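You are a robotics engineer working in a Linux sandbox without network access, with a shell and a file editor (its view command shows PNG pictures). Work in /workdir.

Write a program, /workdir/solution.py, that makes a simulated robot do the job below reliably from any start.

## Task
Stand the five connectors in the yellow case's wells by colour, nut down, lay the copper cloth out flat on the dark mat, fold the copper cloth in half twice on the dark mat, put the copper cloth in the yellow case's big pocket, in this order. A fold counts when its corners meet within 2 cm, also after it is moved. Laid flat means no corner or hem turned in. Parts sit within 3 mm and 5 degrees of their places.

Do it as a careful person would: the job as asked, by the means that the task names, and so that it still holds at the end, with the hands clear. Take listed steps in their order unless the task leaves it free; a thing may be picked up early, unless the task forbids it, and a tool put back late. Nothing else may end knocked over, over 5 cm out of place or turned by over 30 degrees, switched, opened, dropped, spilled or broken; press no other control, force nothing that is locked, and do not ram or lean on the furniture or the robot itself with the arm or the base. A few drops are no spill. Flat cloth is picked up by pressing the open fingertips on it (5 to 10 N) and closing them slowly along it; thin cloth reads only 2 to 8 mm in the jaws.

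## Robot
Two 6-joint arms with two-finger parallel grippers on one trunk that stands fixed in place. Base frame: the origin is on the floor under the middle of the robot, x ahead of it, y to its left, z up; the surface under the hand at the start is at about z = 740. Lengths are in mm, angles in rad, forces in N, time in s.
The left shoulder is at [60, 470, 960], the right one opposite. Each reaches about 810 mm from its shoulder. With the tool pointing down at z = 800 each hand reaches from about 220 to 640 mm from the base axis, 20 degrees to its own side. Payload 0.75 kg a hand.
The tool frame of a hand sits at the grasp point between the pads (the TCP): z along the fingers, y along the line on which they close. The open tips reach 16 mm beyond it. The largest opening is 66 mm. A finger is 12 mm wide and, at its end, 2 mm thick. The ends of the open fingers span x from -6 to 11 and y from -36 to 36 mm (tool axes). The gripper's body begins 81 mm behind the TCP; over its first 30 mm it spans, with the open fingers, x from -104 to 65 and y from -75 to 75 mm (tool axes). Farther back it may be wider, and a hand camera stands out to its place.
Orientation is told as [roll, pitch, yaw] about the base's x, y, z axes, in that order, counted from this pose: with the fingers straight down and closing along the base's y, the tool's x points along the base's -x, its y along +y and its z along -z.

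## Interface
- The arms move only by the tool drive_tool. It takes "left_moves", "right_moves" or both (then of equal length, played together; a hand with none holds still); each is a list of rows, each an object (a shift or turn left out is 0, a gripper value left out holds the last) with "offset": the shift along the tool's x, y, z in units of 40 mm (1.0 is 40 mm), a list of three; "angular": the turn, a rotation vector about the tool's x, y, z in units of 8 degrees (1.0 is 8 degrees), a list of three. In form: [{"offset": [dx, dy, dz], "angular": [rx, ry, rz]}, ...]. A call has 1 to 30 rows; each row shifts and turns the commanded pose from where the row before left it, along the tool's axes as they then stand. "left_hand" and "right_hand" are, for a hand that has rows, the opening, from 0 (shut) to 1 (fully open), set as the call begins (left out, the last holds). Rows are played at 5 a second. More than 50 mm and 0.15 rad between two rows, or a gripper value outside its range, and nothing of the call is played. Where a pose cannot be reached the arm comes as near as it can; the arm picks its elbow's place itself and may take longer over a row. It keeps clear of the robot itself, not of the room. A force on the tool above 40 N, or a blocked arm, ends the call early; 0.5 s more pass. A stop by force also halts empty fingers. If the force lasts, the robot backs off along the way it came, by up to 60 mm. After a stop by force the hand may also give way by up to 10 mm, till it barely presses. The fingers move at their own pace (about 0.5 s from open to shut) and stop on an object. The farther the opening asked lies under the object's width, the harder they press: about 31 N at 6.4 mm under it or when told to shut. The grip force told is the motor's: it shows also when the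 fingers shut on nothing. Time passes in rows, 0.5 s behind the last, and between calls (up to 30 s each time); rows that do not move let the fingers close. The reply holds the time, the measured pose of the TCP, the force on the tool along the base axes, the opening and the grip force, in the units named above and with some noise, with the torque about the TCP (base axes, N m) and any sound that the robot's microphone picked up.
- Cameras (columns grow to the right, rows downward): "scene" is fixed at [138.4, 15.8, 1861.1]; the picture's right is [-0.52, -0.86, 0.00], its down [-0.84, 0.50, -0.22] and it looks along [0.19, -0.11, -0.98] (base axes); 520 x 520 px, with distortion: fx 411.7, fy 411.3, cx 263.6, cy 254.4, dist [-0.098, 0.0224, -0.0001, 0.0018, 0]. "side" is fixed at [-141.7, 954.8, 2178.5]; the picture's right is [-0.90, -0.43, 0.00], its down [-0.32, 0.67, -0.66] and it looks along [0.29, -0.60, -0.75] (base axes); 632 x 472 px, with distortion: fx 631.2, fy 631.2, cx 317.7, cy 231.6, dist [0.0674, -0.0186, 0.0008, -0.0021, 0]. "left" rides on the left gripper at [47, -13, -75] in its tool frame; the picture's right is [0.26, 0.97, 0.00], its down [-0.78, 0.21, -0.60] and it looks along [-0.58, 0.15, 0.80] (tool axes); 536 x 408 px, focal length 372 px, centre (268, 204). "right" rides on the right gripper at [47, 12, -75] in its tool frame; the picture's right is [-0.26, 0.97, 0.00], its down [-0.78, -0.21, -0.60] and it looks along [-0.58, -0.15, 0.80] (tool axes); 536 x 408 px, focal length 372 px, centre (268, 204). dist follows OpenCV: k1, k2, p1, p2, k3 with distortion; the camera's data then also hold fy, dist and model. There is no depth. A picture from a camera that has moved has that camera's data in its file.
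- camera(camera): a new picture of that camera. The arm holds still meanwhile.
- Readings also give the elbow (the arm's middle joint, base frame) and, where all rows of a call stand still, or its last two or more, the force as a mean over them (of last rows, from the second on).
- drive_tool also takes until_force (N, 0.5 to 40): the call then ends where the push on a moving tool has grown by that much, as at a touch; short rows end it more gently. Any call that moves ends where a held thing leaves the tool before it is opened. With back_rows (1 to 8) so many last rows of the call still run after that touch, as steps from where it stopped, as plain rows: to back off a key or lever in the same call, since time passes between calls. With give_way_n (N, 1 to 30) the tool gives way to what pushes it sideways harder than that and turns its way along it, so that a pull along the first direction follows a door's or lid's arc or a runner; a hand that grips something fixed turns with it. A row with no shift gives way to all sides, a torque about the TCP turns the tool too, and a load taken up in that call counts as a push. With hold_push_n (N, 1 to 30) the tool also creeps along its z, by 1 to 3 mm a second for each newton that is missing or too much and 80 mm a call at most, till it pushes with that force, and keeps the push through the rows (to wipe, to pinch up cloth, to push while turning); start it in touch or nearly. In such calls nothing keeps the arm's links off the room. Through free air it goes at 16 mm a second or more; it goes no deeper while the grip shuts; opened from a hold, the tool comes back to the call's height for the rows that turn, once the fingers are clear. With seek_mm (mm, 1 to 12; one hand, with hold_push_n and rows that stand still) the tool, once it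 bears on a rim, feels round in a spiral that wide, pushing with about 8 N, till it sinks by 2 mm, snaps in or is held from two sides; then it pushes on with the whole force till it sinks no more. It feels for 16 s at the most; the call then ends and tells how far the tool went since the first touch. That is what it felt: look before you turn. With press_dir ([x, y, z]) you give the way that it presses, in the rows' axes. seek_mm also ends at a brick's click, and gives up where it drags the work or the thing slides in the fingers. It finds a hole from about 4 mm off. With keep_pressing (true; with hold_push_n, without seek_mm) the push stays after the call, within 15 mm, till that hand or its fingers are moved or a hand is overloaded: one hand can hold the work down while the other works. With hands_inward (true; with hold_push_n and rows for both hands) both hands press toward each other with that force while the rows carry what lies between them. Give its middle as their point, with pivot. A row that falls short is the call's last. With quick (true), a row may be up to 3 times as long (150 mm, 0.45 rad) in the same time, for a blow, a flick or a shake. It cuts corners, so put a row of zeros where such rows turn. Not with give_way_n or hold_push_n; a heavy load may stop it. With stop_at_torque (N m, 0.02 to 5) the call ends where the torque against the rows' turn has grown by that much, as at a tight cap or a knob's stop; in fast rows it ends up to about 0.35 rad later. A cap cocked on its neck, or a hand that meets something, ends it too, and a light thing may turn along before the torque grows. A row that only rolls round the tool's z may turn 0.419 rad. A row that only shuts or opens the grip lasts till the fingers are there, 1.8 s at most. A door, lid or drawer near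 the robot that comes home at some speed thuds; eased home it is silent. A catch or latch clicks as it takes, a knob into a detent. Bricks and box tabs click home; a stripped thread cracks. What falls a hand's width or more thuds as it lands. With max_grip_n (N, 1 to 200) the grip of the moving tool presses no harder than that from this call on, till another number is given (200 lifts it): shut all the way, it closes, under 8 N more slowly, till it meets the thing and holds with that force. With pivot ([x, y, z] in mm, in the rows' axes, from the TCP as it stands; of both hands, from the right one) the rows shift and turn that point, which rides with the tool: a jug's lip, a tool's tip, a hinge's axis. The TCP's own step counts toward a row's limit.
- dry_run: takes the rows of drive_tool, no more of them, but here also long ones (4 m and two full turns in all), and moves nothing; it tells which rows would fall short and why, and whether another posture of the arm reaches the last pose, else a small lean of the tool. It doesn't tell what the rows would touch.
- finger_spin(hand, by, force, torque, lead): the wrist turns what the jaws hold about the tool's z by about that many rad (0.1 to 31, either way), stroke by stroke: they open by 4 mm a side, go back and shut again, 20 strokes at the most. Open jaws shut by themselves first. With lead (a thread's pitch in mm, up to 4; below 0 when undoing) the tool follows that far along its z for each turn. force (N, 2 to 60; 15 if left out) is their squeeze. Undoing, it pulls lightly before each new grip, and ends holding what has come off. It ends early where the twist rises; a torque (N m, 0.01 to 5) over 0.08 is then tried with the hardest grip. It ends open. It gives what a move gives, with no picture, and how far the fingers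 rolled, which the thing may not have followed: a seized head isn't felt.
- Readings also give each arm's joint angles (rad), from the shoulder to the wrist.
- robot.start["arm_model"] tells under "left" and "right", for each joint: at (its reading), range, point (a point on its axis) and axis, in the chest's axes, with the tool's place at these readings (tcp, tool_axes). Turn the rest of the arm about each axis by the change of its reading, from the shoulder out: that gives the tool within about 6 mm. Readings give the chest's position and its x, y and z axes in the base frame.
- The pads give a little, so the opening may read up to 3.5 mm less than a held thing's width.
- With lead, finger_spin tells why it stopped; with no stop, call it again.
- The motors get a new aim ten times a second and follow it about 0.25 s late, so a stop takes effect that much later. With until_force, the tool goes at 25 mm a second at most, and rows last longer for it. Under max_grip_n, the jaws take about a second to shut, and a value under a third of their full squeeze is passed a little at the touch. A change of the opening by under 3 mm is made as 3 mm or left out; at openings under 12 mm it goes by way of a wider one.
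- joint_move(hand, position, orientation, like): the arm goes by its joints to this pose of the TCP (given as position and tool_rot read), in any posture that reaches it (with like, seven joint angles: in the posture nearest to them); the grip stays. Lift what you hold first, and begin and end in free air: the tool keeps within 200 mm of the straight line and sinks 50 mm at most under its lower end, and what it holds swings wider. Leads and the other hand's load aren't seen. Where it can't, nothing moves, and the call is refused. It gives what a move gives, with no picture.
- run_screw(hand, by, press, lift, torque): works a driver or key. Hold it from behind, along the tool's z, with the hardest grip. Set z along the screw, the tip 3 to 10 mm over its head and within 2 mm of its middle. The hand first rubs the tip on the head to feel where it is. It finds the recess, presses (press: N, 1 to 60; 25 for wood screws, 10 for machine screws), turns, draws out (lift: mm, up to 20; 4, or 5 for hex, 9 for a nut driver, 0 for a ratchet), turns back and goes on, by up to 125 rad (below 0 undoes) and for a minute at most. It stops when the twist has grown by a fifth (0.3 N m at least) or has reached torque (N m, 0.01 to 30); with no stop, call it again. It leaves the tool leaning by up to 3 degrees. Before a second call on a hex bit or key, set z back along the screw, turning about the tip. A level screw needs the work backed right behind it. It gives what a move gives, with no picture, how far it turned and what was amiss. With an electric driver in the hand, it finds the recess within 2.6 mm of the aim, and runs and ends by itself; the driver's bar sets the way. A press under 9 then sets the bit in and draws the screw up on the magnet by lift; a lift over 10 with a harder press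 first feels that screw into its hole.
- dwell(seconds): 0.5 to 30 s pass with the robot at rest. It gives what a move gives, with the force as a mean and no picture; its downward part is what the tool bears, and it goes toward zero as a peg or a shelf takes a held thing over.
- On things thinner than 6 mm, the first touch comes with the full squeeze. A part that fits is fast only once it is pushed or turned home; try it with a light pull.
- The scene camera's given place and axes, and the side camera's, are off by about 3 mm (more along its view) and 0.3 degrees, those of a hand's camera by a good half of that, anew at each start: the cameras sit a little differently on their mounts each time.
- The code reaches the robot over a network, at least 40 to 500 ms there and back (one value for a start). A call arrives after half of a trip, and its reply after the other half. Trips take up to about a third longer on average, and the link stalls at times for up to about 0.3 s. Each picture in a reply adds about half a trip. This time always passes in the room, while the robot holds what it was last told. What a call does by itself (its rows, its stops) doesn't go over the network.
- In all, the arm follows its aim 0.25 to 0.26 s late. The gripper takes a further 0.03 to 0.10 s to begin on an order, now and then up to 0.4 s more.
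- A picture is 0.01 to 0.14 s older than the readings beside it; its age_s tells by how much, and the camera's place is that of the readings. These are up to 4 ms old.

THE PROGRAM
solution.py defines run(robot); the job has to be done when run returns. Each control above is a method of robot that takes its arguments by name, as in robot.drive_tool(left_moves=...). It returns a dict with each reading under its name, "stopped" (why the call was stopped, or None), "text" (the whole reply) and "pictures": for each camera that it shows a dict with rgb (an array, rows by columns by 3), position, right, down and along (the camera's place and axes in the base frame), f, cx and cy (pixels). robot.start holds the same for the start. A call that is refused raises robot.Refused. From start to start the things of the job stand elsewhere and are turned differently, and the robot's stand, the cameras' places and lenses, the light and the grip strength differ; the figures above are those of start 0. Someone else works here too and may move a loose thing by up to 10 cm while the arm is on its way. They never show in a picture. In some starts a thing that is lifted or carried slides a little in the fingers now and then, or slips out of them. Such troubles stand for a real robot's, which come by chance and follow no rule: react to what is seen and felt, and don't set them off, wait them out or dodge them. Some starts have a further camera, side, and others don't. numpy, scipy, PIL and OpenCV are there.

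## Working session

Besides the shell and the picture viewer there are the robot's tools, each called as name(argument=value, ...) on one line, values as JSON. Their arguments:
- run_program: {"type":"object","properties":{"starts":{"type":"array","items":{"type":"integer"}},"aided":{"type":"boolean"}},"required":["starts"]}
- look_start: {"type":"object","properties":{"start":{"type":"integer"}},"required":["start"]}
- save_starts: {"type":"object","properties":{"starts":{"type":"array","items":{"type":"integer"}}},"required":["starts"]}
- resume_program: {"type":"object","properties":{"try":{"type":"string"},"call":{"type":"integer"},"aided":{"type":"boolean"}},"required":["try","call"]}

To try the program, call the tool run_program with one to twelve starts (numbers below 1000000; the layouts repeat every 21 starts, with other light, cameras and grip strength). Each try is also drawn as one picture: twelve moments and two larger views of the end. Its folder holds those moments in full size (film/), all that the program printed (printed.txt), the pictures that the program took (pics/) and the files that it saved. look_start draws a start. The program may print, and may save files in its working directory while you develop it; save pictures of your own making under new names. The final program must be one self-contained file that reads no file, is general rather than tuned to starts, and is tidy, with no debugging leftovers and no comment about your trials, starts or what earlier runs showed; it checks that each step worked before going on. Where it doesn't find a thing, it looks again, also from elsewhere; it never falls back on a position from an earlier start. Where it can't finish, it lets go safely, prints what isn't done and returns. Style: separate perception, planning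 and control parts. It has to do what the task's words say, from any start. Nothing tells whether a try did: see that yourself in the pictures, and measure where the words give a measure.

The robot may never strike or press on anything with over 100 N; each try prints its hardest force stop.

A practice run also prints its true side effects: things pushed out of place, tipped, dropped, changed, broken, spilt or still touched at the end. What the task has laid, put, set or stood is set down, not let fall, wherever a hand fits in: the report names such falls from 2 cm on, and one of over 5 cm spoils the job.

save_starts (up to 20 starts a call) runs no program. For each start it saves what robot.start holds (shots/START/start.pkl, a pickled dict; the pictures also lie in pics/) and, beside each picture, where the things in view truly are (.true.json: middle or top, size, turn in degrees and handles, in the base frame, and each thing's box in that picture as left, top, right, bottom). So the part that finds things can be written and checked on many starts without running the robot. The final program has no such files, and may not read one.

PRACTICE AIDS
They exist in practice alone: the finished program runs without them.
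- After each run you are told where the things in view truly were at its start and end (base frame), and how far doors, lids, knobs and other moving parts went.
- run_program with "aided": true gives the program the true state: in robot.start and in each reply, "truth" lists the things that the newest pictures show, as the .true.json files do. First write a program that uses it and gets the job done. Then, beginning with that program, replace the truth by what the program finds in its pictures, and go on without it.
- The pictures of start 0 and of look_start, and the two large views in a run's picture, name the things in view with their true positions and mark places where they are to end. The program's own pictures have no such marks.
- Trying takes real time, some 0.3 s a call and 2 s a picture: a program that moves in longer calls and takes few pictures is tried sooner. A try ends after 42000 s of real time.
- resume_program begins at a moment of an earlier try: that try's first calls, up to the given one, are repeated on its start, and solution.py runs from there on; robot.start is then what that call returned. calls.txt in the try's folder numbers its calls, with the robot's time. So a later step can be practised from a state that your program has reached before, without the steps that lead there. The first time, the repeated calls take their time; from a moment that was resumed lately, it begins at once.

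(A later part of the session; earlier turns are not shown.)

```bash
cd /workdir; cat src/35_cloth.py src/40_planning.py; cat src/60_survey.py
```

```text
# ======================================================================================
# Perception: the cloth
# ======================================================================================

TABLE = Plan((150, -660), (740, 640), 1.5)
SEEN_WIDER = 5.0


class Tip:
    """A pointed place on the cloth's outline.

    flaw is how far it is from a square corner, rise how high it stands over the table.
    """

    def __init__(self, xy, outward, flaw=0.0, rise=0.0):
        self.xy, self.outward, self.flaw, self.rise = np.asarray(xy, float), unit(outward), flaw, rise

    def shifted(self, by):
        return Tip(self.xy + by, self.outward, self.flaw, self.rise)

    def inside(self, depth):
        return self.shifted(-depth * self.outward)

    def flat(self):
        """The tip as it would lie if it were not raised."""
        return Tip(self.xy + min(self.rise ** 2 / 40, self.rise) * self.outward, self.outward, self.flaw)


def copper_map(view, grid, z):
    """Where on a grid of points at that height the picture shows copper cloth."""
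    pixels = view.project(at_height(grid, z))
    chroma = view.sample(view.chroma, pixels)
    redness = chroma[..., 0] - 0.45 * chroma[..., 1]
    seen = view.shows(pixels, none_of(DARK, RED, YELLOW))
    slate = ndimage.maximum_filter(view.labels == SLATE, 7)
    mask = seen & (redness > np.where(view.pick(slate, pixels, False), 0.14, 0.17))
    return cv2.morphologyEx(mask.astype(np.uint8), cv2.MORPH_OPEN, np.ones((3, 3)))


class Shape:
    """The cloth's outline from above, as points STEP mm apart, anticlockwise."""

    STEP = 2.0

    def __init__(self, contour):
        if cv2.contourArea(contour.astype(np.float32), True) < 0:
            contour = contour[::-1]
        contour = ndimage.gaussian_filter1d(contour, 1.2, axis=0, mode="wrap")
        closed = np.vstack([contour, contour[:1]])
        run = np.r_[0, np.cumsum(norm(np.diff(closed, axis=0)))]
        stations = np.arange(0, run[-1], self.STEP)
        self.points = np.stack([np.interp(stations, run, closed[:, k]) for k in (0, 1)], 1)
        moments = cv2.moments(self.points.astype(np.float32))
        self.share = moments["m00"] / CLOTH_SIDE ** 2
        self.middle = np.array([moments["m10"], moments["m01"]]) / moments["m00"]

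    @staticmethod
    def seen_in(view):
        """The largest patch of cloth on the table, or None."""
        contours, _ = cv2.findContours(copper_map(view, TABLE.xy, MAT_Z + 2), cv2.RETR_EXTERNAL, cv2.CHAIN_APPROX_NONE)
        largest = max(contours, key=cv2.contourArea, default=None)
        if largest is None or cv2.contourArea(largest) * TABLE.cell ** 2 < 0.05 * CLOTH_SIDE ** 2:
            return None
        return Shape(TABLE.to_xy(largest[:, 0]))

    def stretch(self, index, first, last):
        """The points from first to last mm along the outline from a point."""
        steps = np.arange(round(first / self.STEP), round(last / self.STEP) + 1)
        return self.points[(index + steps) % len(self.points)]

    def tip_at(self, index, leg=40):
        legs = [self.stretch(index, -leg, -8)[::-1], self.stretch(index, 8, leg)]
        ways = [unit(part[-4:].mean(0) - part[:4].mean(0)) for part in legs]
        bends = [np.abs((part - part.mean(0)) @ left_of(along)).max() for part, along in zip(legs, ways)]
        angle = wrap(heading(ways[0]) - heading(ways[1]) - np.pi) + np.pi
        normals = left_of(np.array(ways))
        point = self.points[index]
        offsets = [(part.mean(0) - point) @ normal for part, normal in zip(legs, normals)]
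        blunt = norm(np.linalg.lstsq(normals, offsets, rcond=0.1)[0])
        flaw = sum(bends) + max(0.0, blunt - 3) + 20 * abs(angle - np.pi / 2)
        outward = unit(point - self.stretch(index, -24, 24).mean(0))
        return Tip(point + 2.5 * outward, outward, flaw)

    def tips(self):
        """All pointed places, the most like a corner first."""
        before, after = (np.roll(self.points, k, 0) for k in (8, -8))
        bulge = ((self.points - before) * -left_of(unit(after - before))).sum(1)
        peaks = (bulge == ndimage.maximum_filter1d(bulge, 15, mode="wrap")) & (bulge > 4)
        return sorted((self.tip_at(index) for index in np.flatnonzero(peaks)), key=lambda tip: tip.flaw)

    def farthest(self, direction):
        return self.tip_at(int((self.points @ direction).argmax()))

    def core(self):
        """The place that lies deepest inside it."""
        low, high = self.points.min(0), self.points.max(0)
        return min(Plan(low, high, 10.0).xy.reshape(-1, 2), key=self.beyond)

    def box(self):
        """The corners of the tightest rectangle round it, anticlockwise."""
        corners = cv2.boxPoints(cv2.minAreaRect(self.points.astype(np.float32))).astype(float)
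        return corners[np.argsort(heading((corners - corners.mean(0)).T))]

    def corners(self):
        """The tips toward the rectangle's corners."""
        box = self.box()
        return [self.farthest(unit(box[k] - box[k - 1]) + unit(box[k] - box[k - 3])) for k in range(4)]

    def frame(self):
        """Where the outer lines of its four sides meet, anticlockwise from the near right."""
        box = self.box()
        normals, offsets = [], []
        for a, b in zip(np.roll(box, 1, 0), box):
            along = unit(b - a)
            run, depth = (self.points - a) @ along, (self.points - a) @ left_of(along)
            near = (depth < 45) & (np.abs(run / norm(b - a) - 0.5) < 0.38)
            run, depth, line = run[near], depth[near], np.zeros(2)
            for slack in (20, 10, 5, 3, 3) * int(near.sum() > 10):
                miss = depth - np.polyval(line, run)
                line = np.polyfit(run, depth, 1, w=1 / np.hypot(1, np.maximum(miss, -0.3 * miss) * 2 / slack))
            normals.append(left_of(along) - line[0] * along)
            offsets.append(normals[-1] @ a + line[1])
        return np.array([np.linalg.solve([normals[k], normals[k - 3]], [offsets[k], offsets[k - 3]]) for k in range(4)])

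    def beyond(self, xy):
        """How far a point lies outside the outline (below 0: inside)."""
        return -cv2.pointPolygonTest(self.points.astype(np.float32), (float(xy[0]), float(xy[1])), True)

    def dents(self, least):
        """Places where the outline falls short of its frame by more than that, the deepest first."""
        corners = self.frame()
        border = np.vstack([np.linspace(a, b, 40, endpoint=False) for a, b in zip(corners, np.roll(corners, -1, 0))])
        depths = np.array([self.beyond(xy) for xy in border])
        dents = []
        for k in np.argsort(-depths):
            if depths[k] > least and all(norm(border[k] - dent.xy) > 65 for dent in dents):
                inner = self.points[norm(self.points - border[k]) < depths[k] + 2].mean(0)
                dents.append(Tip(inner, border[k] - inner, flaw=depths[k]))
        return dents


def side_middles(corners):
    """The middles of a frame's sides with their ways outward: right, far, left, near."""
    middles = (corners + np.roll(corners, -1, 0)) / 2
    return [Tip(middles[k], middles[k] - middles[k - 2]) for k in range(4)]


def side_lengths(corners):
    return norm(np.roll(corners, -1, 0) - corners)


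def tip_near(view, tip, z, slack):
    """The tip as a hand's camera shows it from close by; None if it isn't within slack."""
    plan = Plan(tip.xy - 25 - slack, tip.xy + 25 + slack, 0.75)
    offsets = plan.xy[copper_map(view, plan.xy, z + tip.rise) > 0] - tip.xy
    along, across = offsets @ tip.outward, offsets @ left_of(tip.outward)
    near = (np.abs(across) < max(16, 0.7 * slack)) & (along > -10 - slack)
    if near.sum() < 40:
        return None
    reach = along[near] - 0.15 * np.abs(across[near])
    offset = offsets[near][reach > reach.max() - 0.8].mean(0)
    return tip.shifted(offset) if norm(offset) < slack else None


def tip_in_space(inner, outer, tip, z, slack):
    """The tip with its rise, from a view from over the cloth and one from over the tip."""
    first, second = (tip_near(view, Tip(tip.xy, tip.outward, tip.flaw), z, slack) for view in (inner, outer))
    if first is None or second is None:
        return second
    slopes = [(seen.xy - view.eye[:2]) / (view.eye[2] - z) for seen, view in ((first, inner), (second, outer))]
    rise = np.clip((first.xy - second.xy) @ tip.outward / ((slopes[0] - slopes[1]) @ tip.outward), 0, 30)
    return Tip(second.xy - rise * slopes[1], tip.outward, tip.flaw, rise)


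def hem_near(view, spot, z, slack=25):
    """The spot moved onto the hem as a hand's camera shows it; None if no hem is within slack."""
    runs, across = np.arange(-slack, slack, 0.5), np.arange(-22, 22.1, 2)
    grid = spot.xy + runs[None, :, None] * spot.outward + across[:, None, None] * left_of(spot.outward)
    ends = [runs[line > 0].max() for line in copper_map(view, grid, z) if line.any()]
    if len(ends) < 8 or np.median(ends) > slack - 2:
        return None
    return spot.shifted(np.median(ends) * spot.outward)


# ======================================================================================
# Planning
# ======================================================================================

def finger_room(p, gap, posts):
    """The least distance from the fingers, which widen upward, to posts [x, y, top, radius]."""
    x, y, z = moved(np.linalg.inv(frame_of(p)), posts[:, :3]).T
    rise = np.maximum(TIP - z, 0)
    beside = np.maximum(np.abs(x) - 10 - 0.3 * rise, 0)
    behind = np.maximum(np.abs(y) - gap / 2 - 3 - 0.22 * rise, np.maximum(gap / 2 - np.abs(y), -5))
    room = np.where(beside > 0, np.hypot(beside, np.maximum(behind, 0)), behind) - posts[:, 3]
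    return np.min(room[z < TIP + 3], initial=100.0)


def roomiest(arm, poses, gap, posts, dislike):
    """Of the poses that the arm has, also higher up, the one that leaves the fingers most room; or None."""
    for p in sorted(poses, key=lambda p: dislike(p) - min(finger_room(p, gap, posts), 16)):
        if arm.takes(p) and arm.joints_for(raised(p, 90)) is not None:
            return p
    return None


def standing_grip(arm, connector, foot, gap, posts):
    """The pose that takes a standing connector from above. Near the robot's plate it leans inward."""
    bearing, z = arm.bearing(foot), foot[2] + connector.grip_height
    poses = []
    for yaw in bearing + np.arange(-100, 101, 5) * DEG:
        lean = min(0.0, most_lean_ahead(at_height(foot, z - TIP), yaw) - 0.03) / max(np.cos(yaw), 0.1)
        poses += [pose(foot, z, yaw, lean * way(yaw))] * int(lean > -0.35)
    return roomiest(arm, poses, gap, posts, lambda p: 2 * abs(p[3] - bearing) + 20 * norm(p[4:]))


def lying_grip(arm, connector, where, gap, posts, leans):
    """The pose that takes a lying connector across its body, leaning toward its nut by one of the leans."""
    middle, nutward = connector.middle(where), unit(-where[:2, 2])
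    bearing = arm.bearing(middle)
    poses = []
    for way_round, lean, roll, aside in itertools.product((1, -1), leans, (0, -0.2, 0.2), range(-6, 7, 2)):
        if way_round * lean > -0.5:
            yaw = bearing + wrap(heading(way_round * nutward) - bearing)
            z = middle[2] - connector.radius + 2.5 + FINGER_HALF * abs(np.sin(lean)) + gap / 2 * abs(roll)
            poses.append(by_tips(pose(middle[:2] + aside * left_of(nutward), z, yaw, lean * nutward + roll * left_of(nutward))))

    def dislike(p):
        off = moved(np.linalg.inv(frame_of(p)), middle)
        return abs(p[3] - bearing) + 0.3 * abs(off[1]) + 20 * abs(p[4:] @ left_of(nutward)) + 3 * abs(p[4:] @ nutward)

    return roomiest(arm, poses, gap, posts, dislike)


def holding_poses(arm, held, where, height=0.0):
    """Poses that bring a held thing into that frame, turned any way about the vertical through it at that height."""
    pivot = frame(np.eye(3), moved(where, height * UP))
    return [pose_of(pivot @ twist(np.r_[yaw * UP, 0, 0, 0]) @ np.linalg.inv(pivot) @ where @ np.linalg.inv(held),
                    arm.bearing(pivot[:2, 3])) for yaw in np.arange(0, 360, 5) * DEG]


def low_path(start, end, posts):
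    """A way for a connector's foot, round the posts if that lets it stay lower. Gives its turning point and height."""
    def height(via):
        points = np.vstack([np.linspace(start, via, 30), np.linspace(via, end, 30)])
        near = norm(posts[:, None, :2] - points).min(1) < posts[:, 3] + 28
        return max(CASE_RIM_Z, posts[near, 2].max(initial=0.0)) + 18

    vias = [(start + end) / 2] + [end + (-50, dy) for dy in (0, -30, 30)] + [end + (55, dy) for dy in (0, -60, 60)]
    via = min(vias, key=lambda via: height(via) + 0.03 * (norm(via - start) + norm(end - via)))
    return via, height(via)


def pinch_pose(arm, tip, z, depth, tilt=0.0, liked_lean=0.0):
    """Fingers that close on the tip's outward line, depth mm inside it, the outer one lower by tilt.

    Both fingertips have to bear, so the hand may only lean across that line, on which it then
    sets their lower edges. Where that is not enough to reach, the line is turned.
    """
    xy = tip.xy - depth * tip.outward
    bearing = arm.bearing(xy)
    swing = wrap(heading(tip.outward) + np.pi / 2 - bearing, np.pi)
    for share in np.arange(1, -0.01, -0.05):
        yaw = bearing + share * swing
        closing = left_of(way(yaw)) * np.sign(left_of(way(yaw)) @ tip.outward)
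        for lean in sorted(np.arange(-0.36, 0.76, 0.03), key=lambda lean: abs(lean - liked_lean)):
            edge = FINGER_HALF * np.clip(lean / 0.1, -1, 1)
            p = by_tips(pose(xy + edge * way(yaw), z + edge * np.sin(lean), yaw, lean * way(yaw) - tilt * closing))
            if arm.takes(p) and arm.joints_for(raised(p, 55)) is not None:
                return p
    return None


def ridge_pose(arm, spot, z, liked_lean):
    """Fingers that close across the spot's outward line, and so raise a ridge along it."""
    return pinch_pose(arm, Tip(spot.xy, left_of(spot.outward)), z, 0.0, liked_lean=liked_lean)


def pinch_cost(arm, tip):
    """How awkward the tip is for this arm, in rad of leaning and turning."""
    p = pinch_pose(arm, tip, MAT_Z, 11)
    if p is None:
        return np.inf
    return norm(p[4:]) + 2 * abs(way(p[3]) @ tip.outward)


def share_out(arms, tips):
    """Gives two tips to the hands. Returns how awkward that is, and which hand takes which."""
    spots = dict(zip(HANDS, sorted(tips, key=lambda tip: -tip.xy[1])))
    across = unit(spots["left"].xy - spots["right"].xy)[1]
    return sum(pinch_cost(arms[hand], spots[hand]) for hand in HANDS) + 1 - across, spots


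def turns_over(spots, shape):
    """Whether cloth that is lifted by these tips and drawn toward the robot lands on its other face."""
    return left_of(spots["left"].xy - spots["right"].xy) @ (shape.middle - spots["right"].xy) > 0


def best_edge(arms, pairs, shape):
    """Of pairs of neighbouring corners, the one to lay the cloth by. Turning it over undoes curls."""
    def cost(pair):
        awkward, spots = share_out(arms, pair)
        return 10 * awkward + pair[0].flaw + pair[1].flaw - 10 * turns_over(spots, shape)

    return share_out(arms, min(pairs, key=cost))[1]


def best_tip(arm, shape):
    """The tip of a heap that looks most like a free corner; None if the arm reaches none."""
    costs = {tip: tip.flaw + 8 * pinch_cost(arm, tip) + 0.1 * tip.xy.sum() for tip in shape.tips()[:6]}
    return min((tip for tip in costs if np.isfinite(costs[tip])), key=costs.get, default=None)


MOST_DENT = 13.0


def cloth_place(mat):
    """Where the middle of the flat cloth should be: on the mat, and in good reach of both hands."""
    return np.array([np.clip(446, mat[0] - 32, mat[0] + 25), np.clip(40, mat[1] - 30, mat[1] + 30)])


def strip_place(mat):
    """Where the middle of the first fold should be: on the mat, and with room for both hands side by side."""
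    return np.array([469.0, np.clip(-20, mat[1] - 34, mat[1] + 34)])


def is_square(shape):
    """Whether all of the cloth lies open, but for its corners."""
    return shape.share > 0.94 and side_lengths(shape.frame()).min() > CLOTH_SIDE - 16


def lies_ready(shape, mat):
    """Whether the open cloth lies on the mat, straight and in reach."""
    corners = shape.frame()
    askew = heading(corners[1] + corners[2] - corners[0] - corners[3])
    return (np.abs(unplaced(mat, corners)).max() < MAT_HALF + 2 and abs(askew) < 10 * DEG
            and norm(shape.middle - cloth_place(mat)) < 35 and corners[:, 0].min() > 262)


def measures(shape, length, width, slack):
    """Whether the cloth fills a rectangle with these sides along x and y, none more than slack off."""
    corners = shape.frame()
    filled = shape.share * CLOTH_SIDE ** 2 / cv2.contourArea(corners.astype(np.float32))
    return filled > 0.9 and np.abs(side_lengths(corners) - SEEN_WIDER - [length, width] * 2).max() < slack


def pocket_entry(case):
    """The middle of the pocket's wall on the mat's side, pointing into the pocket."""
    inward = way(case[2] - np.pi / 2)
    return Tip(placed(case, POCKET_MIDDLE) - CASE_HALF[1] * inward, inward)


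def packet_place(case):
    """Where the near end of the second fold should lie: in reach, and nearly in line with the pocket."""
    entry, y = pocket_entry(case).xy, -115.0
    return np.array([np.clip(entry[0] - CLOTH_SIDE / 4 - 0.3 * (y - entry[1]), 325, 400), y])


def beyond_pocket(shape, case):
    """How far the cloth reaches beyond the pocket's floor."""
    return (np.abs(unplaced(case, shape.points) - POCKET_MIDDLE) - POCKET_HALF).max()


# ======================================================================================
# The job
# ======================================================================================

PARK = {"left": pose((170, 690), 1020, 0.6), "right": pose((170, -690), 1020, -0.6)}
OUTLOOK = {"left": pose((260, 220), 1120, -0.4), "right": pose((260, -300), 1120, 0.2)}

# Places from which the hands look at the landmarks: offset, height, yaw, lean (degrees).
SURVEY_VIEWS = {
    "right": [("case", (-170, 0), 1030, 0, (0, 0)), ("case", (-120, 0), 880, 0, (0, 0)),
              ("case", (-100, 60), 900, -55, (0, 0)), ("case", (-60, -20), 960, 10, (-22, 0)),
              ("case", (-110, -70), 900, 65, (0, 0)), ("mat", (-130, -200), 1000, 45, (0, 0)),
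              ("mat", (-110, -60), 900, 130, (10, 15)), ("mat", (-60, -70), 940, 55, (12, 16)),
              ("mat", (60, -120), 890, -40, (20, 15))],
    "left": [("mat", (-160, 140), 1030, -40, (0, 0)), ("mat", (-100, 200), 900, 0, (0, 0)),
             ("mat", (60, 170), 870, 5, (22, -12)), ("mat", (-60, 50), 950, -80, (10, -20)),
             ("mat", (-120, -30), 890, -90, (12, -30)), ("mat", (-110, 130), 890, -140, (0, 0)),
             ("mat", (-130, 150), 880, 100, (0, 0))],
}


class Job:
    """What all steps share: the robot, and where the mat and the case are."""

    def __init__(self, robot):
        self.rig = Rig(robot)
        self.mat = self.case = None
        self.touch = np.array([2.0, 2.0])

    def park(self, *hands):
        """Takes the hands up and out of the fixed cameras' way."""
        rig = self.rig
        paths = {}
        for hand in hands:
            now = rig.pose(hand)
            if norm(now[:3] - PARK[hand][:3]) > 40:
                clear = now if now[2] > 900 else rig.arms[hand].reaching(now[:2], 890, now[3], now[4:])
                paths[hand] = [clear, PARK[hand]]
        if paths:
            rig.glide(paths, pace=45)

    def overviews(self, free=HANDS):
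        """Pictures of the bench from one place after another, with the free hands out of the way."""
        self.park(*free)
        for camera in self.rig.fixed_cameras:
            yield self.rig.look(camera)
        for hand in free:
            self.rig.glide({hand: [OUTLOOK[hand]]}, pace=45, rest=1)
            view = self.rig.look(hand)
            self.park(hand)
            yield view

    def first_seen(self, find, what, free=HANDS):
        for view in self.overviews(free):
            found = find(view)
            if found is not None:
                return found
        raise Setback(f"the {what} is not to be seen")

    def find_landmarks(self):
        """Finds the mat and the case again, in case they have been moved."""
        scene = next(self.overviews())
        for name, place in (("mat", find_mat(scene)), ("case", find_case(scene))):
            if place is not None and norm(place[:2] - getattr(self, name)[:2]) > 4:
                setattr(self, name, place)

    def learn_tone(self, camera, view):
        """Takes a camera's colour cast from its first good view of the mat."""
        tone = None if camera in self.rig.tones else view.tone_on(self.mat)
        if tone:
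            self.rig.tones[camera] = tone
            view.set_tone(tone)

    def survey(self):
        """Finds the mat and the case, and measures each arm's errors against them."""
        rig = self.rig
        self.mat = self.first_seen(find_mat, "mat")
        scene = rig.look("scene")
        self.learn_tone("scene", scene)
        self.case = self.first_seen(find_case, "case")
        survey = Survey(rig.arms, self.mat, self.case)
        survey.add("scene", scene, 0.9 * DEG)
        for hand in HANDS:
            doubt = 9 * DEG
            for landmark, offset, z, yaw, lean in SURVEY_VIEWS[hand]:
                goal = pose(getattr(survey, landmark)[:2] + offset, z, yaw * DEG, np.array(lean) * DEG)
                if rig.arms[hand].joints_for(goal) is None:
                    continue
                rig.glide({hand: [goal]}, pace=45, rest=1)
                view = rig.look(hand)
                self.learn_tone(hand, view)
                if survey.add(hand, view, doubt):
                    survey.solve()
                    doubt = 2.7 * DEG
            self.park(hand)
        self.mat, self.case, rig.scene_twist = survey.mat, survey.case, survey.scene_twist
```

```bash
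cd /workdir; cat dev/c7.py dev/e42.py dev/e40.py dev/harness.py dev/build.py; diff old/src_055/80_cloth.py src/80_cloth.py | head -300
```

```text
def I(a): return str(np.rint(a).astype(int).tolist()).replace(' ','')
def F1(a): return str(np.round(np.asarray(a,float),1).tolist()).replace(' ','')
def _fmt(a):
    if isinstance(a,Tip): return 'Tip(%s,%d,f%.0f)'%(I(a.xy),heading(a.outward)/DEG,a.flaw)
    if isinstance(a,Connector): return a.name
    if isinstance(a,dict): return '{'+' '.join(k[0]+':'+_fmt(v) for k,v in a.items())+'}'
    if isinstance(a,(Shape,list)) or callable(a): return ''
    if isinstance(a,np.ndarray): return I(a)
    return '%.2f'%a if isinstance(a,float) else str(a)
SUM=[]; LIMIT=[1e9]
class TimeUp(Exception): pass
def _wrap(cls,name,after=None,short=None,before=None):
    f=getattr(cls,name)
    def g(self,*a,**k):
        if short:
            if self.rig.readings['clock']>LIMIT[0]: raise TimeUp
            print('[%d] %s t=%d'%(NCALL[0],name.upper(),self.rig.readings['clock']),*[_fmt(x) for x in a]); SUM.append(short+(a[0].name[0] if a and isinstance(a[0],Connector) else ''))
        if before: before(self,*a,**k)
        try: r=f(self,*a,**k)
        except Setback as e:
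            if short and not hasattr(e,'told'): print('   [%d] SETBACK'%NCALL[0],e); SUM.append('!'); e.told=1
            raise
        if after: after(self,r,*a,**k)
        return r
    g.__name__=name
    setattr(cls,name,g)
def corners_now(job):
    t=cloth_truth(job)
    return np.array(t['own_corners'],float) if t else None
def meet(c,strip):
    D=norm(c[:,None]-c[None]); return np.sort(D,1)[:,1].max() if strip else D.max()
def _shape(self,shape):
    t=cloth_truth(self.job); F=shape.frame()
    c=np.array(t['own_corners']) if t else np.zeros((4,3))
    print('[%d] SHAPE %.3f/%s'%(NCALL[0],shape.share,t and t['lies_open']),'true',I(c))
    last=[s for s in ['x']+SUM if s[0] in 'DSLBFWGx'][-1]
    if shape.share>.68 or last[0] in 'FW': print('      frame',I(F),I(side_lengths(F)),[_fmt(d) for d in shape.dents(8)])
    SUM.append('%d'%(100*t['lies_open']) if t else '?')
    if last[0] in 'FW' and t:
        m=meet(c,t['lies_open']>.4); print('      MEET %.0f'%m,'beyond %.0f'%beyond_pocket(shape,self.job.case) if last=='W' else ''); SUM.append('(%.0f)'%m)
def _touch(self,r,poses,gap,push):
    print('   [%d] touch %d'%(NCALL[0],gap),*['%s miss%s at%s yaw %.0f lean %.0f'%(h[0],I((self.rig.pose(h)-p)[:3]),I(self.tips(h)[:2]),p[3]/DEG,norm(p[4:])/DEG) for h,p in poses.items()])
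def _shut(self,r,hands,push,*a,**k):
    c=''
    if isinstance(self,Folding):
        for h in hands: self.rig.look(h); c=corners_now(self.job)
    print('   [%d] gaps'%NCALL[0],[self.rig.gap(h) for h in hands],'at',[I(self.tips(h)-(0,0,744))+I(self.rig.pose(h)[4:]/DEG) for h in hands],'' if c is None or len(c)==0 else I(c))
def _take(self,r,*a,**k): print('   took',_fmt(r))
def _loc(self,r,spots,poses): print('   located',*['%s%s rise %.0f'%(h[0],I(r[h].xy-spots[h].xy),r[h].rise) for h in r])
def _hems(self,r,hems): c=corners_now(self.job); print('   [%d] hems'%NCALL[0],*[h[0]+I(r[h].xy-hems[h].xy) for h in r],'' if c is None else I(c))
def _prerel(self,poses,*a,**k):
    if isinstance(self,Folding):
        self.rig.look('left' if 'left' in poses else 'scene'); c=corners_now(self.job); print('   [%d] low'%NCALL[0],[I(self.tips(h)-(0,0,744)) for h in poses],'' if c is None else I(c))
_slide=Rig.slide
def slide(self,hand,start,finish,push):
    a=self.pose(hand)-start; _slide(self,hand,start,finish,push); print('   [%d] slid'%NCALL[0],hand[0],I(finish[:2]),'miss',I(a[:3]),I((self.pose(hand)-finish)[:3]))
Rig.slide=slide
_wrap(Handling,'locate',_loc); _wrap(Folding,'find_hems',_hems); _wrap(Handling,'release',before=_prerel)
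_wrap(Handling,'shape',_shape); _wrap(Handling,'touch_down',_touch); _wrap(Handling,'shut',_shut); _wrap(Handling,'take',_take)
for n,s in (('open_out','O'),('lay_again','A'),('draw_out','D'),('lay_triangle','S'),('lay_by_edge','L'),('iron','B'),('fetch','G')): _wrap(Spreading,n,short=s)
for n,s in (('halve','F1'),('quarter','F2'),('stow','W')): _wrap(Folding,n,short=s)

def true_conn(job,c):
    for t in job.rig.readings.get('truth') or []:
        if t['name'].startswith(c.name): return t
def _round(self,r): print('   [%d] loose'%NCALL[0],{k:(I(w[:3,3]),'up' if w[2,2]>.9 else int(heading(-w[:2,2])/DEG),round(float(s),2)) for k,(w,s) in self.loose.items()},'seated',sorted(self.seated))
def _picked(self,r,c,gap,plan): p=self.rig.pose('right'); print('   [%d] picked'%NCALL[0],I(p[:3]),I(p[3:]/DEG),'gap',self.rig.gap('right'),'held',F1(self.held[:3,3]))
def _aim(self,r,c): print('   [%d] aim held'%NCALL[0],F1(self.held[:3,3]),I(self.held[:2,2]/DEG),'case',F1(self.job.case[:2]),'depth %.0f'%self.depth())
def _line(self,r,c,yaw): print('   [%d] mouth'%NCALL[0],F1((self.rig.pose('right')-r)[:3]),'yaw',int(yaw/DEG))
def _press(self,r): print('   [%d] pressed depth %.1f'%(NCALL[0],self.depth())); SUM.extend(['p']*(not r))
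def _carried(self,r,c,goal): print('   [%d] carried, low %.0f'%(NCALL[0],self.lowest(c,self.rig.pose('right'))))
def _seat(self,r,c): t=true_conn(self.job,c); print('   truth',t and (t['centre'],t.get('foot_top_z')),'well',I(self.well(c)))
_wrap(Seating,'look_round',_round); _wrap(Seating,'pick_up',_picked); _wrap(Seating,'aim',_aim); _wrap(Seating,'line_up',_line); _wrap(Seating,'press_home',_press); _wrap(Seating,'carry',_carried)
_wrap(Seating,'seat',_seat,short='s'); _wrap(Seating,'stand_up',short='u'); _wrap(Seating,'set_down',short='d')
def closeups(self,shape):
    last=[s for s in ['x']+SUM if s[0] in 'DSLBFWGx'][-1]
    if last[0] not in 'FW' or SUM[-3]=='!' or not .2<shape.share<.6: return
    F=shape.frame()
    spots={'left':F[3],'right':F[0]} if last=='F1' else {'left':F[3]} if last=='F2' else {'right':F[3]}
    try:
        self.move([{h:self.arms[h].reaching(xy+(8,0),815,self.arms[h].bearing(xy)) for h,xy in spots.items()}],pace=45,rest=1,gaps=dict.fromkeys(spots,FULL_GAP))
        for h in spots: self.rig.look(h)
        print('   [%d] closeup'%NCALL[0])
    except Setback as e: print('closeup',e)
    self.job.park(*spots)
_wrap(Handling,'shape',closeups)
def _predrape(self,ends,trailing,*a,**k):
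    if trailing[1]>.5:
        self.carry([self.lift_off(ends,28)],pace=16,rest=1); self.rig.look('left'); c=corners_now(self.job); print('   [%d] lifted'%NCALL[0],'' if c is None else I(c))
_wrap(Folding,'drape',before=_predrape)
_next=Packing.next_step
def next_step(self,shape):
    if self.last(self.spreading.iron) and is_square(shape): return self.folding.halve
    return _next(self,shape)
Packing.next_step=next_step
def experiment(job):
    LIMIT[0]=620
    rng=np.random.default_rng(zlib.crc32(str([job.rig.readings[h+'_wrist_force'] for h in HANDS]).encode()))
    Folding.BARE_HEM=rng.choice([5.5,8]); Folding.ON_BARE_HEM=rng.choice([.33,.51]); Spreading.PRESSING_ROWS=int(rng.choice([6,29])); Handling.LAY_HEIGHT=rng.choice([17.,27.])
    SUM.append('d%.1f l%.2f p%d h%d:'%(Folding.BARE_HEM,Folding.ON_BARE_HEM,Spreading.PRESSING_ROWS,Handling.LAY_HEIGHT))
    try:
        job.survey(); print('mat',job.mat,'case',job.case)
        while True:
            P=Packing(job); SUM.append('END%d t%d|'%(P.run(),job.rig.readings['clock']))
            if job.rig.readings['clock']>480: break
            try: P.spreading.fetch(Shape.seen_in(next(job.overviews())))
            except Setback: P.spreading.let_go()
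    except TimeUp: SUM.append('TIME')
    finally: builtins.print(*SUM,'t%d'%job.rig.readings['clock'])
def experiment(job):
    LIMIT[0]=1000
    try:
        job.survey(); print('mat',job.mat,'case',job.case)
        SUM.append('LEFT%s t%d|'%(Seating(job).run(),job.rig.readings['clock'])); job.find_landmarks()
        SUM.append('END%d'%Packing(job).run())
    except TimeUp: SUM.append('TIME')
    finally: builtins.print(*SUM,'t%d'%job.rig.readings['clock'])


# ---- development harness
import pickle, base64, zlib, traceback
np.set_printoptions(suppress=True, precision=2, linewidth=200)
import builtins, io
OUT = []
def print(*a):
    f = io.StringIO(); builtins.print(*a, file=f); OUT.append(f.getvalue())
VIEWS = []; NCALL = [0]; CHECK = {}
_call, _look = Rig.call, Rig.look
def call(self, control, **a):
    r = _call(self, control, **a); NCALL[0] += 1
    if r.get("stopped"): print("  [%d] stopped:" % NCALL[0], r["stopped"])
    odd = [l for l in r.get("text", "").split("\n") if l != "taken" and not any(l.startswith(k) for k in ("clock", "left_", "right_", "chest", "left joints allow", "right joints allow"))]
    if odd: print("  [%d] text:" % NCALL[0], odd)
    snapshot(); return r
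def look(self, camera):
    v = _look(self, camera)
    VIEWS.append(dict(call=NCALL[0], camera=camera, frame=v.frame, tool=v.tool, joints=v.joints, tone=v.tone, gap=getattr(v, 'gap', None), truth=self.readings.get("truth"),
                      poses={h: self.pose(h) for h in HANDS}, gaps={h: self.gap(h) for h in HANDS}))
    return v
Rig.call, Rig.look = call, look
JOB = [None]; FROM = [None]
def snapshot():
    j = JOB[0]
    if j is None: return
    r = j.rig
    CHECK[NCALL[0]] = pickle.dumps(dict(job={k: v for k, v in j.__dict__.items() if isinstance(v, (np.ndarray, int, float, str, bool, tuple, type(None)))},
        rig={k: v for k, v in r.__dict__.items() if k not in ("robot", "arms", "aims")}, errors={h: r.arms[h].errors for h in HANDS}))
def cloth_truth(j):
    for t in j.rig.readings.get("truth") or []:
        if t["name"] == "copper cloth": return t
def tell(j, tag=""):
    t = cloth_truth(j)
    print("[%d] %s" % (NCALL[0], tag), "t=%.0f" % j.rig.readings["clock"], "gaps", j.rig.gap("left"), j.rig.gap("right"),
          t and (np.array(t["own_corners"]).astype(int).tolist(), t["lies_open"], t["top_z"]))
class _Start:
    def __init__(s, r): s.start = r
def run(robot):
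    if STATES:
        sts = [(k, pickle.loads(zlib.decompress(base64.b64decode(v)))) for k, v in STATES.items()]
        key, st = min(sts, key=lambda s: abs(s[1]["rig"]["readings"]["clock"] - robot.start["clock"]) + 50 * np.abs(np.subtract(s[1]["rig"]["readings"]["left_joint angles"], robot.start["left_joint angles"])).sum())
        STATE_CALL = key[1]; FROM[0] = key; print("resumed", key, st["rig"]["readings"]["clock"], robot.start["clock"])
        job = Job(_Start(st["rig"]["readings"])); job.rig.robot = robot; job.rig.fixed_cameras = ['scene']
        job.__dict__.update(st["job"]); job.rig.__dict__.update(st["rig"]); NCALL[0] = STATE_CALL
        for h in HANDS: job.rig.arms[h].errors = st["errors"][h]
    else:
        job = Job(robot)
    JOB[0] = job
    try:
        experiment(job)
    except Exception:
        builtins.print('EXCEPTION')
        print("".join(l for l in traceback.format_exc().splitlines(True) if "^^" not in l and "~~" not in l)[-600:])
    finally:
        pickle.dump(dict(views=VIEWS, check=CHECK), open("log.pkl", "wb"))
        open("log.txt", "w").write("".join(OUT))
import sys,glob,pickle,base64,zlib
# build.py a.py,b.py [run call]...
src=''.join(open(f).read() for f in sorted(glob.glob('/workdir/src/*.py')))
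if len(sys.argv)>1:
    st={}
    for run,c in zip(sys.argv[2::2],sys.argv[3::2]):
        st[run,int(c)]=base64.b64encode(zlib.compress(pickle.load(open(f'/workdir/runs/{run}/log.pkl','rb'))['check'][int(c)])).decode()
    src+=open('/workdir/dev/harness.py').read()+f'\nSTATES={st!r}\n'+''.join(open(f).read() for f in sys.argv[1].split(','))
compile(src,'solution.py','exec')
open('/workdir/solution.py','w').write(src)
3,5c3,6
< # Pinches, one after another till one holds: opening, depth inside the tip, push, tilt.
< ONE_LAYER = [(38, 12, 5, 1.5 * DEG), (46, 16, 5, 1.5 * DEG), (56, 21, 6, 1 * DEG)]
< FOUR_LAYERS = [(48, 11, 5, 6 * DEG), (60, 18, 6, 6 * DEG)]
---
> # ======================================================================================
> # Control: the cloth
> # ======================================================================================
> 
9d9
< RIDGE_GAP = 42.0
12a13,44
> class Pinch:
>     """A way to pinch up an edge: the inner finger stands on cloth of that bulk, the outer one sweeps the mat.
> 
>     depth is how far the middle between the open fingers lies inside the edge.
>     """
> 
>     def __init__(self, gap, depth, push, bulk=0.0, most_tilt=0.0):
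>         self.gap, self.depth, self.push, self.bulk, self.most_tilt = gap, depth, push, bulk, most_tilt
> 
>     def tilt(self, gap):
>         """The tilt that keeps the outer finger down at that opening."""
>         return min(np.arcsin(min(1.0, self.bulk / max(gap, 1.0))), self.most_tilt) + 1.5 * DEG
> 
>     def sweep(self, gap, outer, count):
>         """Rows that keep the inner fingertip still while the fingers close. outer: the sign of the way outward."""
>         def about_inner(opening):
>             return frame(np.eye(3), (0, -outer * opening / 2, TIP))
> 
>         frames = [np.eye(4)]
>         for k in range(1, count + 1):
>             opening = max(0.0, gap - 2 * SLOW_JAW_STEP * k)
>             roll = twist(np.r_[outer * (self.tilt(opening) - self.tilt(gap)), 0, 0, 0, 0, 0])
>             frames.append(about_inner(gap + 6) @ roll @ np.linalg.inv(about_inner(opening)))
>         return [twist_of(np.linalg.inv(a) @ b) for a, b in zip(frames, frames[1:])]
> 
> 
> # Pinches that are tried one after another till one holds.
> ONE_LAYER = [Pinch(38, 12, 5), Pinch(46, 16, 5), Pinch(56, 21, 6)]
> FOUR_LAYERS = [Pinch(48, 11, 6, 6.5, 0.33), Pinch(60, 18, 7, 6.5, 0.33)]
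> RIDGES = [(42, 7), (46, 8.5)]
> 
> 
20,21c52,53
<     """How a hand holds a tip: its yaw and lean at the pinch, the way to its outer finger,
<     and where on the flat cloth the fingertips are, counted from the tip."""
---
>     """How a hand holds a tip: its yaw and lean at the pinch, the way to its outer finger, where on
>     the flat cloth the fingertips are, counted from the tip, and which face is to come up."""
26c58
<         self.yaw, self.lean = p[3], p[4:]
---
>         self.yaw, self.lean, self.face = p[3], p[4:], SAME_FACE
32,38c64,70
<     def place(self, tip, face):
<         """Where the fingertips are when the held tip lies there with that face up."""
<         return tip.xy - self.depth * tip.outward + face * self.aside * left_of(tip.outward)
< 
<     def turn(self, outward, face):
<         """The turn of the hand after which the held tip lies that way with that face up."""
<         return wrap(heading(face * turned(outward, face * self.skew)) - heading(self.outer))
---
>     def place(self, tip):
>         """Where the fingertips are when the held tip lies there."""
>         return tip.xy - self.depth * tip.outward + self.face * self.aside * left_of(tip.outward)
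> 
>     def turn(self, outward):
>         """The turn of the hand after which the held tip lies that way."""
>         return wrap(heading(self.face * turned(outward, self.face * self.skew)) - heading(self.outer))
82,84c114,116
<     def pinch_poses(self, spots, depth, tilt):
<         return in_reach({hand: pinch_pose(self.arms[hand], tip.flat(), self.floor(hand, tip.xy), depth, tilt)
<                          for hand, tip in spots.items()})
---
>     def pinch_poses(self, spots, pinch):
>         return in_reach({hand: pinch_pose(self.arms[hand], tip.flat(), self.floor(hand, tip.xy) + pinch.bulk / 2,
>                                           pinch.depth, pinch.tilt(pinch.gap)) for hand, tip in spots.items()})
102c134
<         for gap, depth, push, tilt in pinches:
---
>         for pinch in pinches:
105,106c137,138
<                 spots.update(self.locate(seeking, self.pinch_poses(seeking, depth, tilt)))
<             poses = self.pinch_poses({hand: spots[hand] for hand in waiting}, depth, tilt)
---
>                 spots.update(self.locate(seeking, self.pinch_poses(seeking, pinch)))
>             poses = self.pinch_poses({hand: spots[hand] for hand in waiting}, pinch)
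113,115c145,147
<             self.touch_down(poses, gap, push)
<             self.held.update({hand: Hold(self.rig.pose(hand), gap, spots[hand].flat()) for hand in waiting})
<             self.shut(waiting, push, gather=True)
---
>             self.touch_down(poses, pinch.gap, pinch.push)
>             self.held.update({hand: Hold(self.rig.pose(hand), pinch.gap, spots[hand].flat()) for hand in waiting})
>             self.shut(waiting, pinch.push, pinch)
121,122c153,154
<     def ridge_poses(self, spots, leans):
<         return in_reach({hand: ridge_pose(self.arms[hand], spot, self.floor(hand, spot.xy), leans.get(hand, 0.0))
---
>     def ridge_poses(self, spots, lean=0.0):
>         return in_reach({hand: ridge_pose(self.arms[hand], spot, self.floor(hand, spot.xy), lean)
125c157
<     def take_ridges(self, spots, leans):
---
>     def take_ridges(self, spots, lean=0.0):
128,129c160,161
<         for gap, push in ((RIDGE_GAP, 5), (RIDGE_GAP + 10, 7)):
<             poses = self.ridge_poses({hand: spots[hand] for hand in waiting}, leans)
---
>         for gap, push in RIDGES:
>             poses = self.ridge_poses({hand: spots[hand] for hand in waiting}, lean)
163,164c195,196
<     def shut(self, hands, push, gather=False):
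<         """Closes slowly. To gather, the hand moves so that its inner finger stands still."""
---
>     def shut(self, hands, push, pinch=None):
>         """Closes slowly; with the hands at rest, or moving as a pinch at an edge calls for."""
166,170c198,201
<         rows = {}
<         for hand in hands:
<             inward = -gather * np.sign(self.rig.tool(hand)[:2, 1] @ self.held[hand].outer)
<             runs = 3 + np.minimum(SLOW_JAW_STEP * np.arange(1, count + 1), self.rig.gap(hand) / 2)
<             rows[hand] = [np.r_[0, 0, 0, 0, inward * step, 0] for step in np.diff(runs, prepend=0)]
---
>         rows = dict.fromkeys(hands, [np.zeros(6)] * count)
>         for hand in hands if pinch else []:
>             outer = np.sign(self.rig.tool(hand)[:2, 1] @ self.held[hand].outer)
>             rows[hand] = pinch.sweep(self.rig.gap(hand), outer, count)
184,187c215,218
<     def over(self, targets, face, height, tilt=0.0, shift=(0.0, 0.0)):
<         """Poses that have the held tips over their targets, with that face up."""
<         return self.station({hand: self.held[hand].place(tip, face) + shift for hand, tip in targets.items()}, height,
<                             {hand: self.held[hand].turn(tip.outward, face) for hand, tip in targets.items()},
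---
>     def over(self, targets, height, tilt=0.0, shift=(0.0, 0.0)):
>         """Poses that have the held tips over their targets."""
>         return self.station({hand: self.held[hand].place(tip) + shift for hand, tip in targets.items()}, height,
>                             {hand: self.held[hand].turn(tip.outward) for hand, tip in targets.items()},
202,203c233,234
<     def lay_down(self, targets, face):
<         self.release(self.over(targets, face, self.LAY_HEIGHT, self.LAY_TILT))
---
>     def lay_down(self, targets):
>         self.release(self.over(targets, self.LAY_HEIGHT, self.LAY_TILT))
223a255,256
>     PRESSING_ROWS = 10
> 
229,230c262,263
<         self.hover({hand: backed(self.ridge_poses(spots, {})[hand], 60)})
<         self.take_ridges(spots, {})
---
>         self.hover({hand: backed(self.ridge_poses(spots)[hand], 60)})
>         self.take_ridges(spots)
239,246c272,276
<         face = min((SAME_FACE, OTHER_FACE), key=lambda face: abs(self.held["left"].yaw + self.held["left"].turn(way(np.pi / 2), face)))
<         self.draw_out(shape.middle, face)
<         tail = self.shape().farthest((0.0, -1.0))
<         self.take({"right": tail})
<         corner = self.lay_triangle({"left": face, "right": SAME_FACE})
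<         shape = self.shape()
<         neighbours = [tip for tip in shape.tips() if abs(norm(tip.xy - corner.xy) - CLOTH_SIDE) < 35
<                       and tip.xy[0] < corner.xy[0] - 120]
---
>         self.draw_out(shape.middle)
>         self.take({"right": self.shape().farthest((0.0, -1.0))})
>         corner = self.lay_triangle()
>         neighbours = [tip for tip in self.shape().tips()
>                       if -55 < norm(tip.xy - corner.xy) - CLOTH_SIDE < 35 and tip.xy[0] < corner.xy[0] - 120]
249c279,280
<         self.lay_by_edge({**self.take({"left": neighbours[0]}), "right": corner}, SAME_FACE)
---
>         self.take({"right": neighbours[0]})
>         self.lay_by_edge()
251c282
<     def draw_out(self, start, face):
---
>     def draw_out(self, start):
253,254c284,287
<         x = max(340, self.job.mat[0] - 125)
<         turn_by = self.held["left"].turn(way(np.pi / 2), face)
---
>         x, hold, leftward = max(340, self.job.mat[0] - 125), self.held["left"], way(np.pi / 2)
>         yaw_as_it_lay, hold.face = hold.yaw + hold.turn(leftward), OTHER_FACE
>         if abs(yaw_as_it_lay) < abs(hold.yaw + hold.turn(leftward)):
>             hold.face = SAME_FACE
257c290
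<             return self.station({"left": xy}, height, {"left": share * turn_by})
---
>             return self.station({"left": xy}, height, {"left": share * hold.turn(leftward)})
263c296
<     def lay_triangle(self, faces):
---
>     def lay_triangle(self):
266c299
<         The right hand keeps its corner. Gives where that lies.
---
>         The left hand keeps its corner. Gives where that lies.
269,271c302,303
<         outwards = {hand: np.array([0.0, SIDE[hand]]) for hand in HANDS}
<         ends = {hand: Tip((545, self.job.mat[1] / 2 + 50) + (half + self.held[hand].depth) * outwards[hand], outwards[hand])
<                 for hand in HANDS}
---
>         middle = np.array([545, self.job.mat[1] / 2 + 40])
>         ends = {hand: Tip(middle, (0, SIDE[hand])).inside(-half - self.held[hand].depth) for hand in HANDS}
274c306
<             return {hand: self.over({hand: ends[hand]}, faces[hand], height, tilt, shift)[hand] for hand in HANDS}
---
>             return self.over(ends, height, tilt, shift)
276c308
<         self.carry([self.lift_off(HANDS), over((-205, 80), 170), over((-250, 0), 290)], pace=24, rest=4)
---
>         self.carry([self.lift_off(HANDS), over((-205, 90), 170), over((-250, 10), 290)], pace=24, rest=4)
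278,279c310,311
<         self.lay_down({"left": ends["left"]}, faces["left"])
<         return ends["right"]
---
>         self.lay_down({"right": ends["right"]})
>         return ends["left"]
284c316,318
<         self.lay_by_edge(spots, OTHER_FACE if turns_over(spots, shape) else SAME_FACE)
---
>         for hold in self.held.values():
>             hold.face = OTHER_FACE if turns_over(spots, shape) else SAME_FACE
>         self.lay_by_edge()
286c320
<     def lay_by_edge(self, spots, face):
---
>     def lay_by_edge(self):
292c326
<             return self.over(targets, face, height, tilt, (run, 0))
---
>             return self.over(targets, height, tilt, (run, 0))
301,308c335
<         self.lay_down(targets, face)
< 
<     def brush(self, shape):
<         """One hand holds the cloth down; the other passes outward just above it and turns a flap back."""
<         dent = shape.dents(0.0)[0]
<         hand, other = HANDS if dent.xy[1] > shape.middle[1] else HANDS[::-1]
<         arm = self.arms[hand]
<         yaw = arm.bearing(dent.xy) + wrap(heading(dent.outward) - arm.bearing(dent.xy), np.pi)
---
>         self.lay_down(targets)
310,311c337,360
<         def over(run):
<             return arm.reaching(dent.xy + run * dent.outward, self.floor(hand) + 5, yaw)
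---
>     def iron(self, shape):
>         """Strokes flat whatever is turned in or up, and the corner that is to lie on top of the packet."""
>         corners = shape.frame()
>         dents = [dent.xy + dent.flaw * dent.outward for dent in shape.dents(MOST_DENT)]
>         ends = [corners[3], *(xy for xy in corners[:3] if shape.beyond(xy) > 8),
>                 *(xy for xy in dents if norm(corners - xy).min() > 45)]
>         for hand, other in (HANDS, HANDS[::-1]):
>             pin = shape.middle + (0, 72 * SIDE[other])
>             own = [end for end in ends if SIDE[hand] * (end[1] - shape.middle[1]) > 0]
>             if own:
>                 self.pin_down(other, pin)
>             for end in own:
>                 self.stroke(hand, Tip(end, end - shape.middle), 34 + max(0.0, shape.beyond(end)))
> 
>     def pin_down(self, hand, xy):
>         """Presses the cloth to the mat there with one hand, while the other one makes room."""
>         other = HANDS[1 - HANDS.index(hand)]
>         pin = self.arms[hand].reaching(xy, self.floor(hand), self.arms[hand].bearing(xy))
>         aside = (xy[0] - 60, xy[1] + 260 * SIDE[other])
>         waiting = self.arms[other].reaching(aside, self.floor(other) + 70, self.arms[other].bearing(aside))
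>         lifted = {hand: self.lift_off([hand], 45 * (self.tips(hand)[2] < 850))[hand] for hand in HANDS}
>         self.move([lifted, {hand: raised(pin, 50), other: waiting}], pace=40, gaps=dict.fromkeys(HANDS, 8))
>         self.rig.descend({hand: pin}, [25, 10, 0])
>         self.rig.still([hand], 4, hold_push_n=8, keep_pressing=True)
313,322c362,373
<         spot = shape.middle - 45 * unit(dent.xy - shape.middle) + (0, 40 * SIDE[other])
<         pin = self.arms[other].reaching(spot, self.floor(other), self.arms[other].bearing(spot))
<         runs = np.linspace(-dent.flaw - 25, dent.flaw + 8, 4)
<         self.hover({hand: raised(over(runs[0] - 12), 55), other: raised(pin, 55)})
<         self.rig.descend({hand: over(runs[0] - 12), other: pin}, [40, 25, 10], gaps=dict.fromkeys(HANDS, 0))
<         self.rig.still([other], 4, hold_push_n=4, keep_pressing=True)
<         self.rig.descend({hand: over(runs[0] - 6)}, [3])
<         for run in runs:
<             self.rig.descend({hand: over(run)}, [0])
<         self.move([{hand: raised(over(runs[-1]), 55), other: raised(pin, 55)}], pace=15)
---
>     def stroke(self, hand, end, length):
>         """Draws the fingertips lightly over the cloth, outward to that end, and presses it down."""
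>         arm = self.arms[hand]
>         yaw = arm.bearing(end.xy) + wrap(heading(end.outward) - arm.bearing(end.xy), np.pi / 2)
>         start, finish = (arm.reaching(end.inside(depth).xy, self.floor(hand) + 1, yaw) for depth in (length, 5))
>         self.move([{hand: raised(start, 45)}], pace=35)
>         self.rig.descend({hand: start}, [22, 10, 1])
>         self.rig.still([hand], 3, hold_push_n=3)
>         self.rig.slide(hand, start, finish, 3)
>         self.rig.descend({hand: finish}, [0])
>         self.rig.still([hand], self.PRESSING_ROWS, hold_push_n=3)
>         self.move([self.lift_off([hand], 45)], pace=25)
333,336c384,395
<     DRAPE = [(215, 172, 0.0), (185, 140, 0.0), (130, 112, 0.0), (65, 70, 0.3), (15, 30, 0.8), (0, 12, 1.0)]
<     # The near hand leans back to make room for the far one.
<     APART = {"left": 0.69, "right": 0.12}
```

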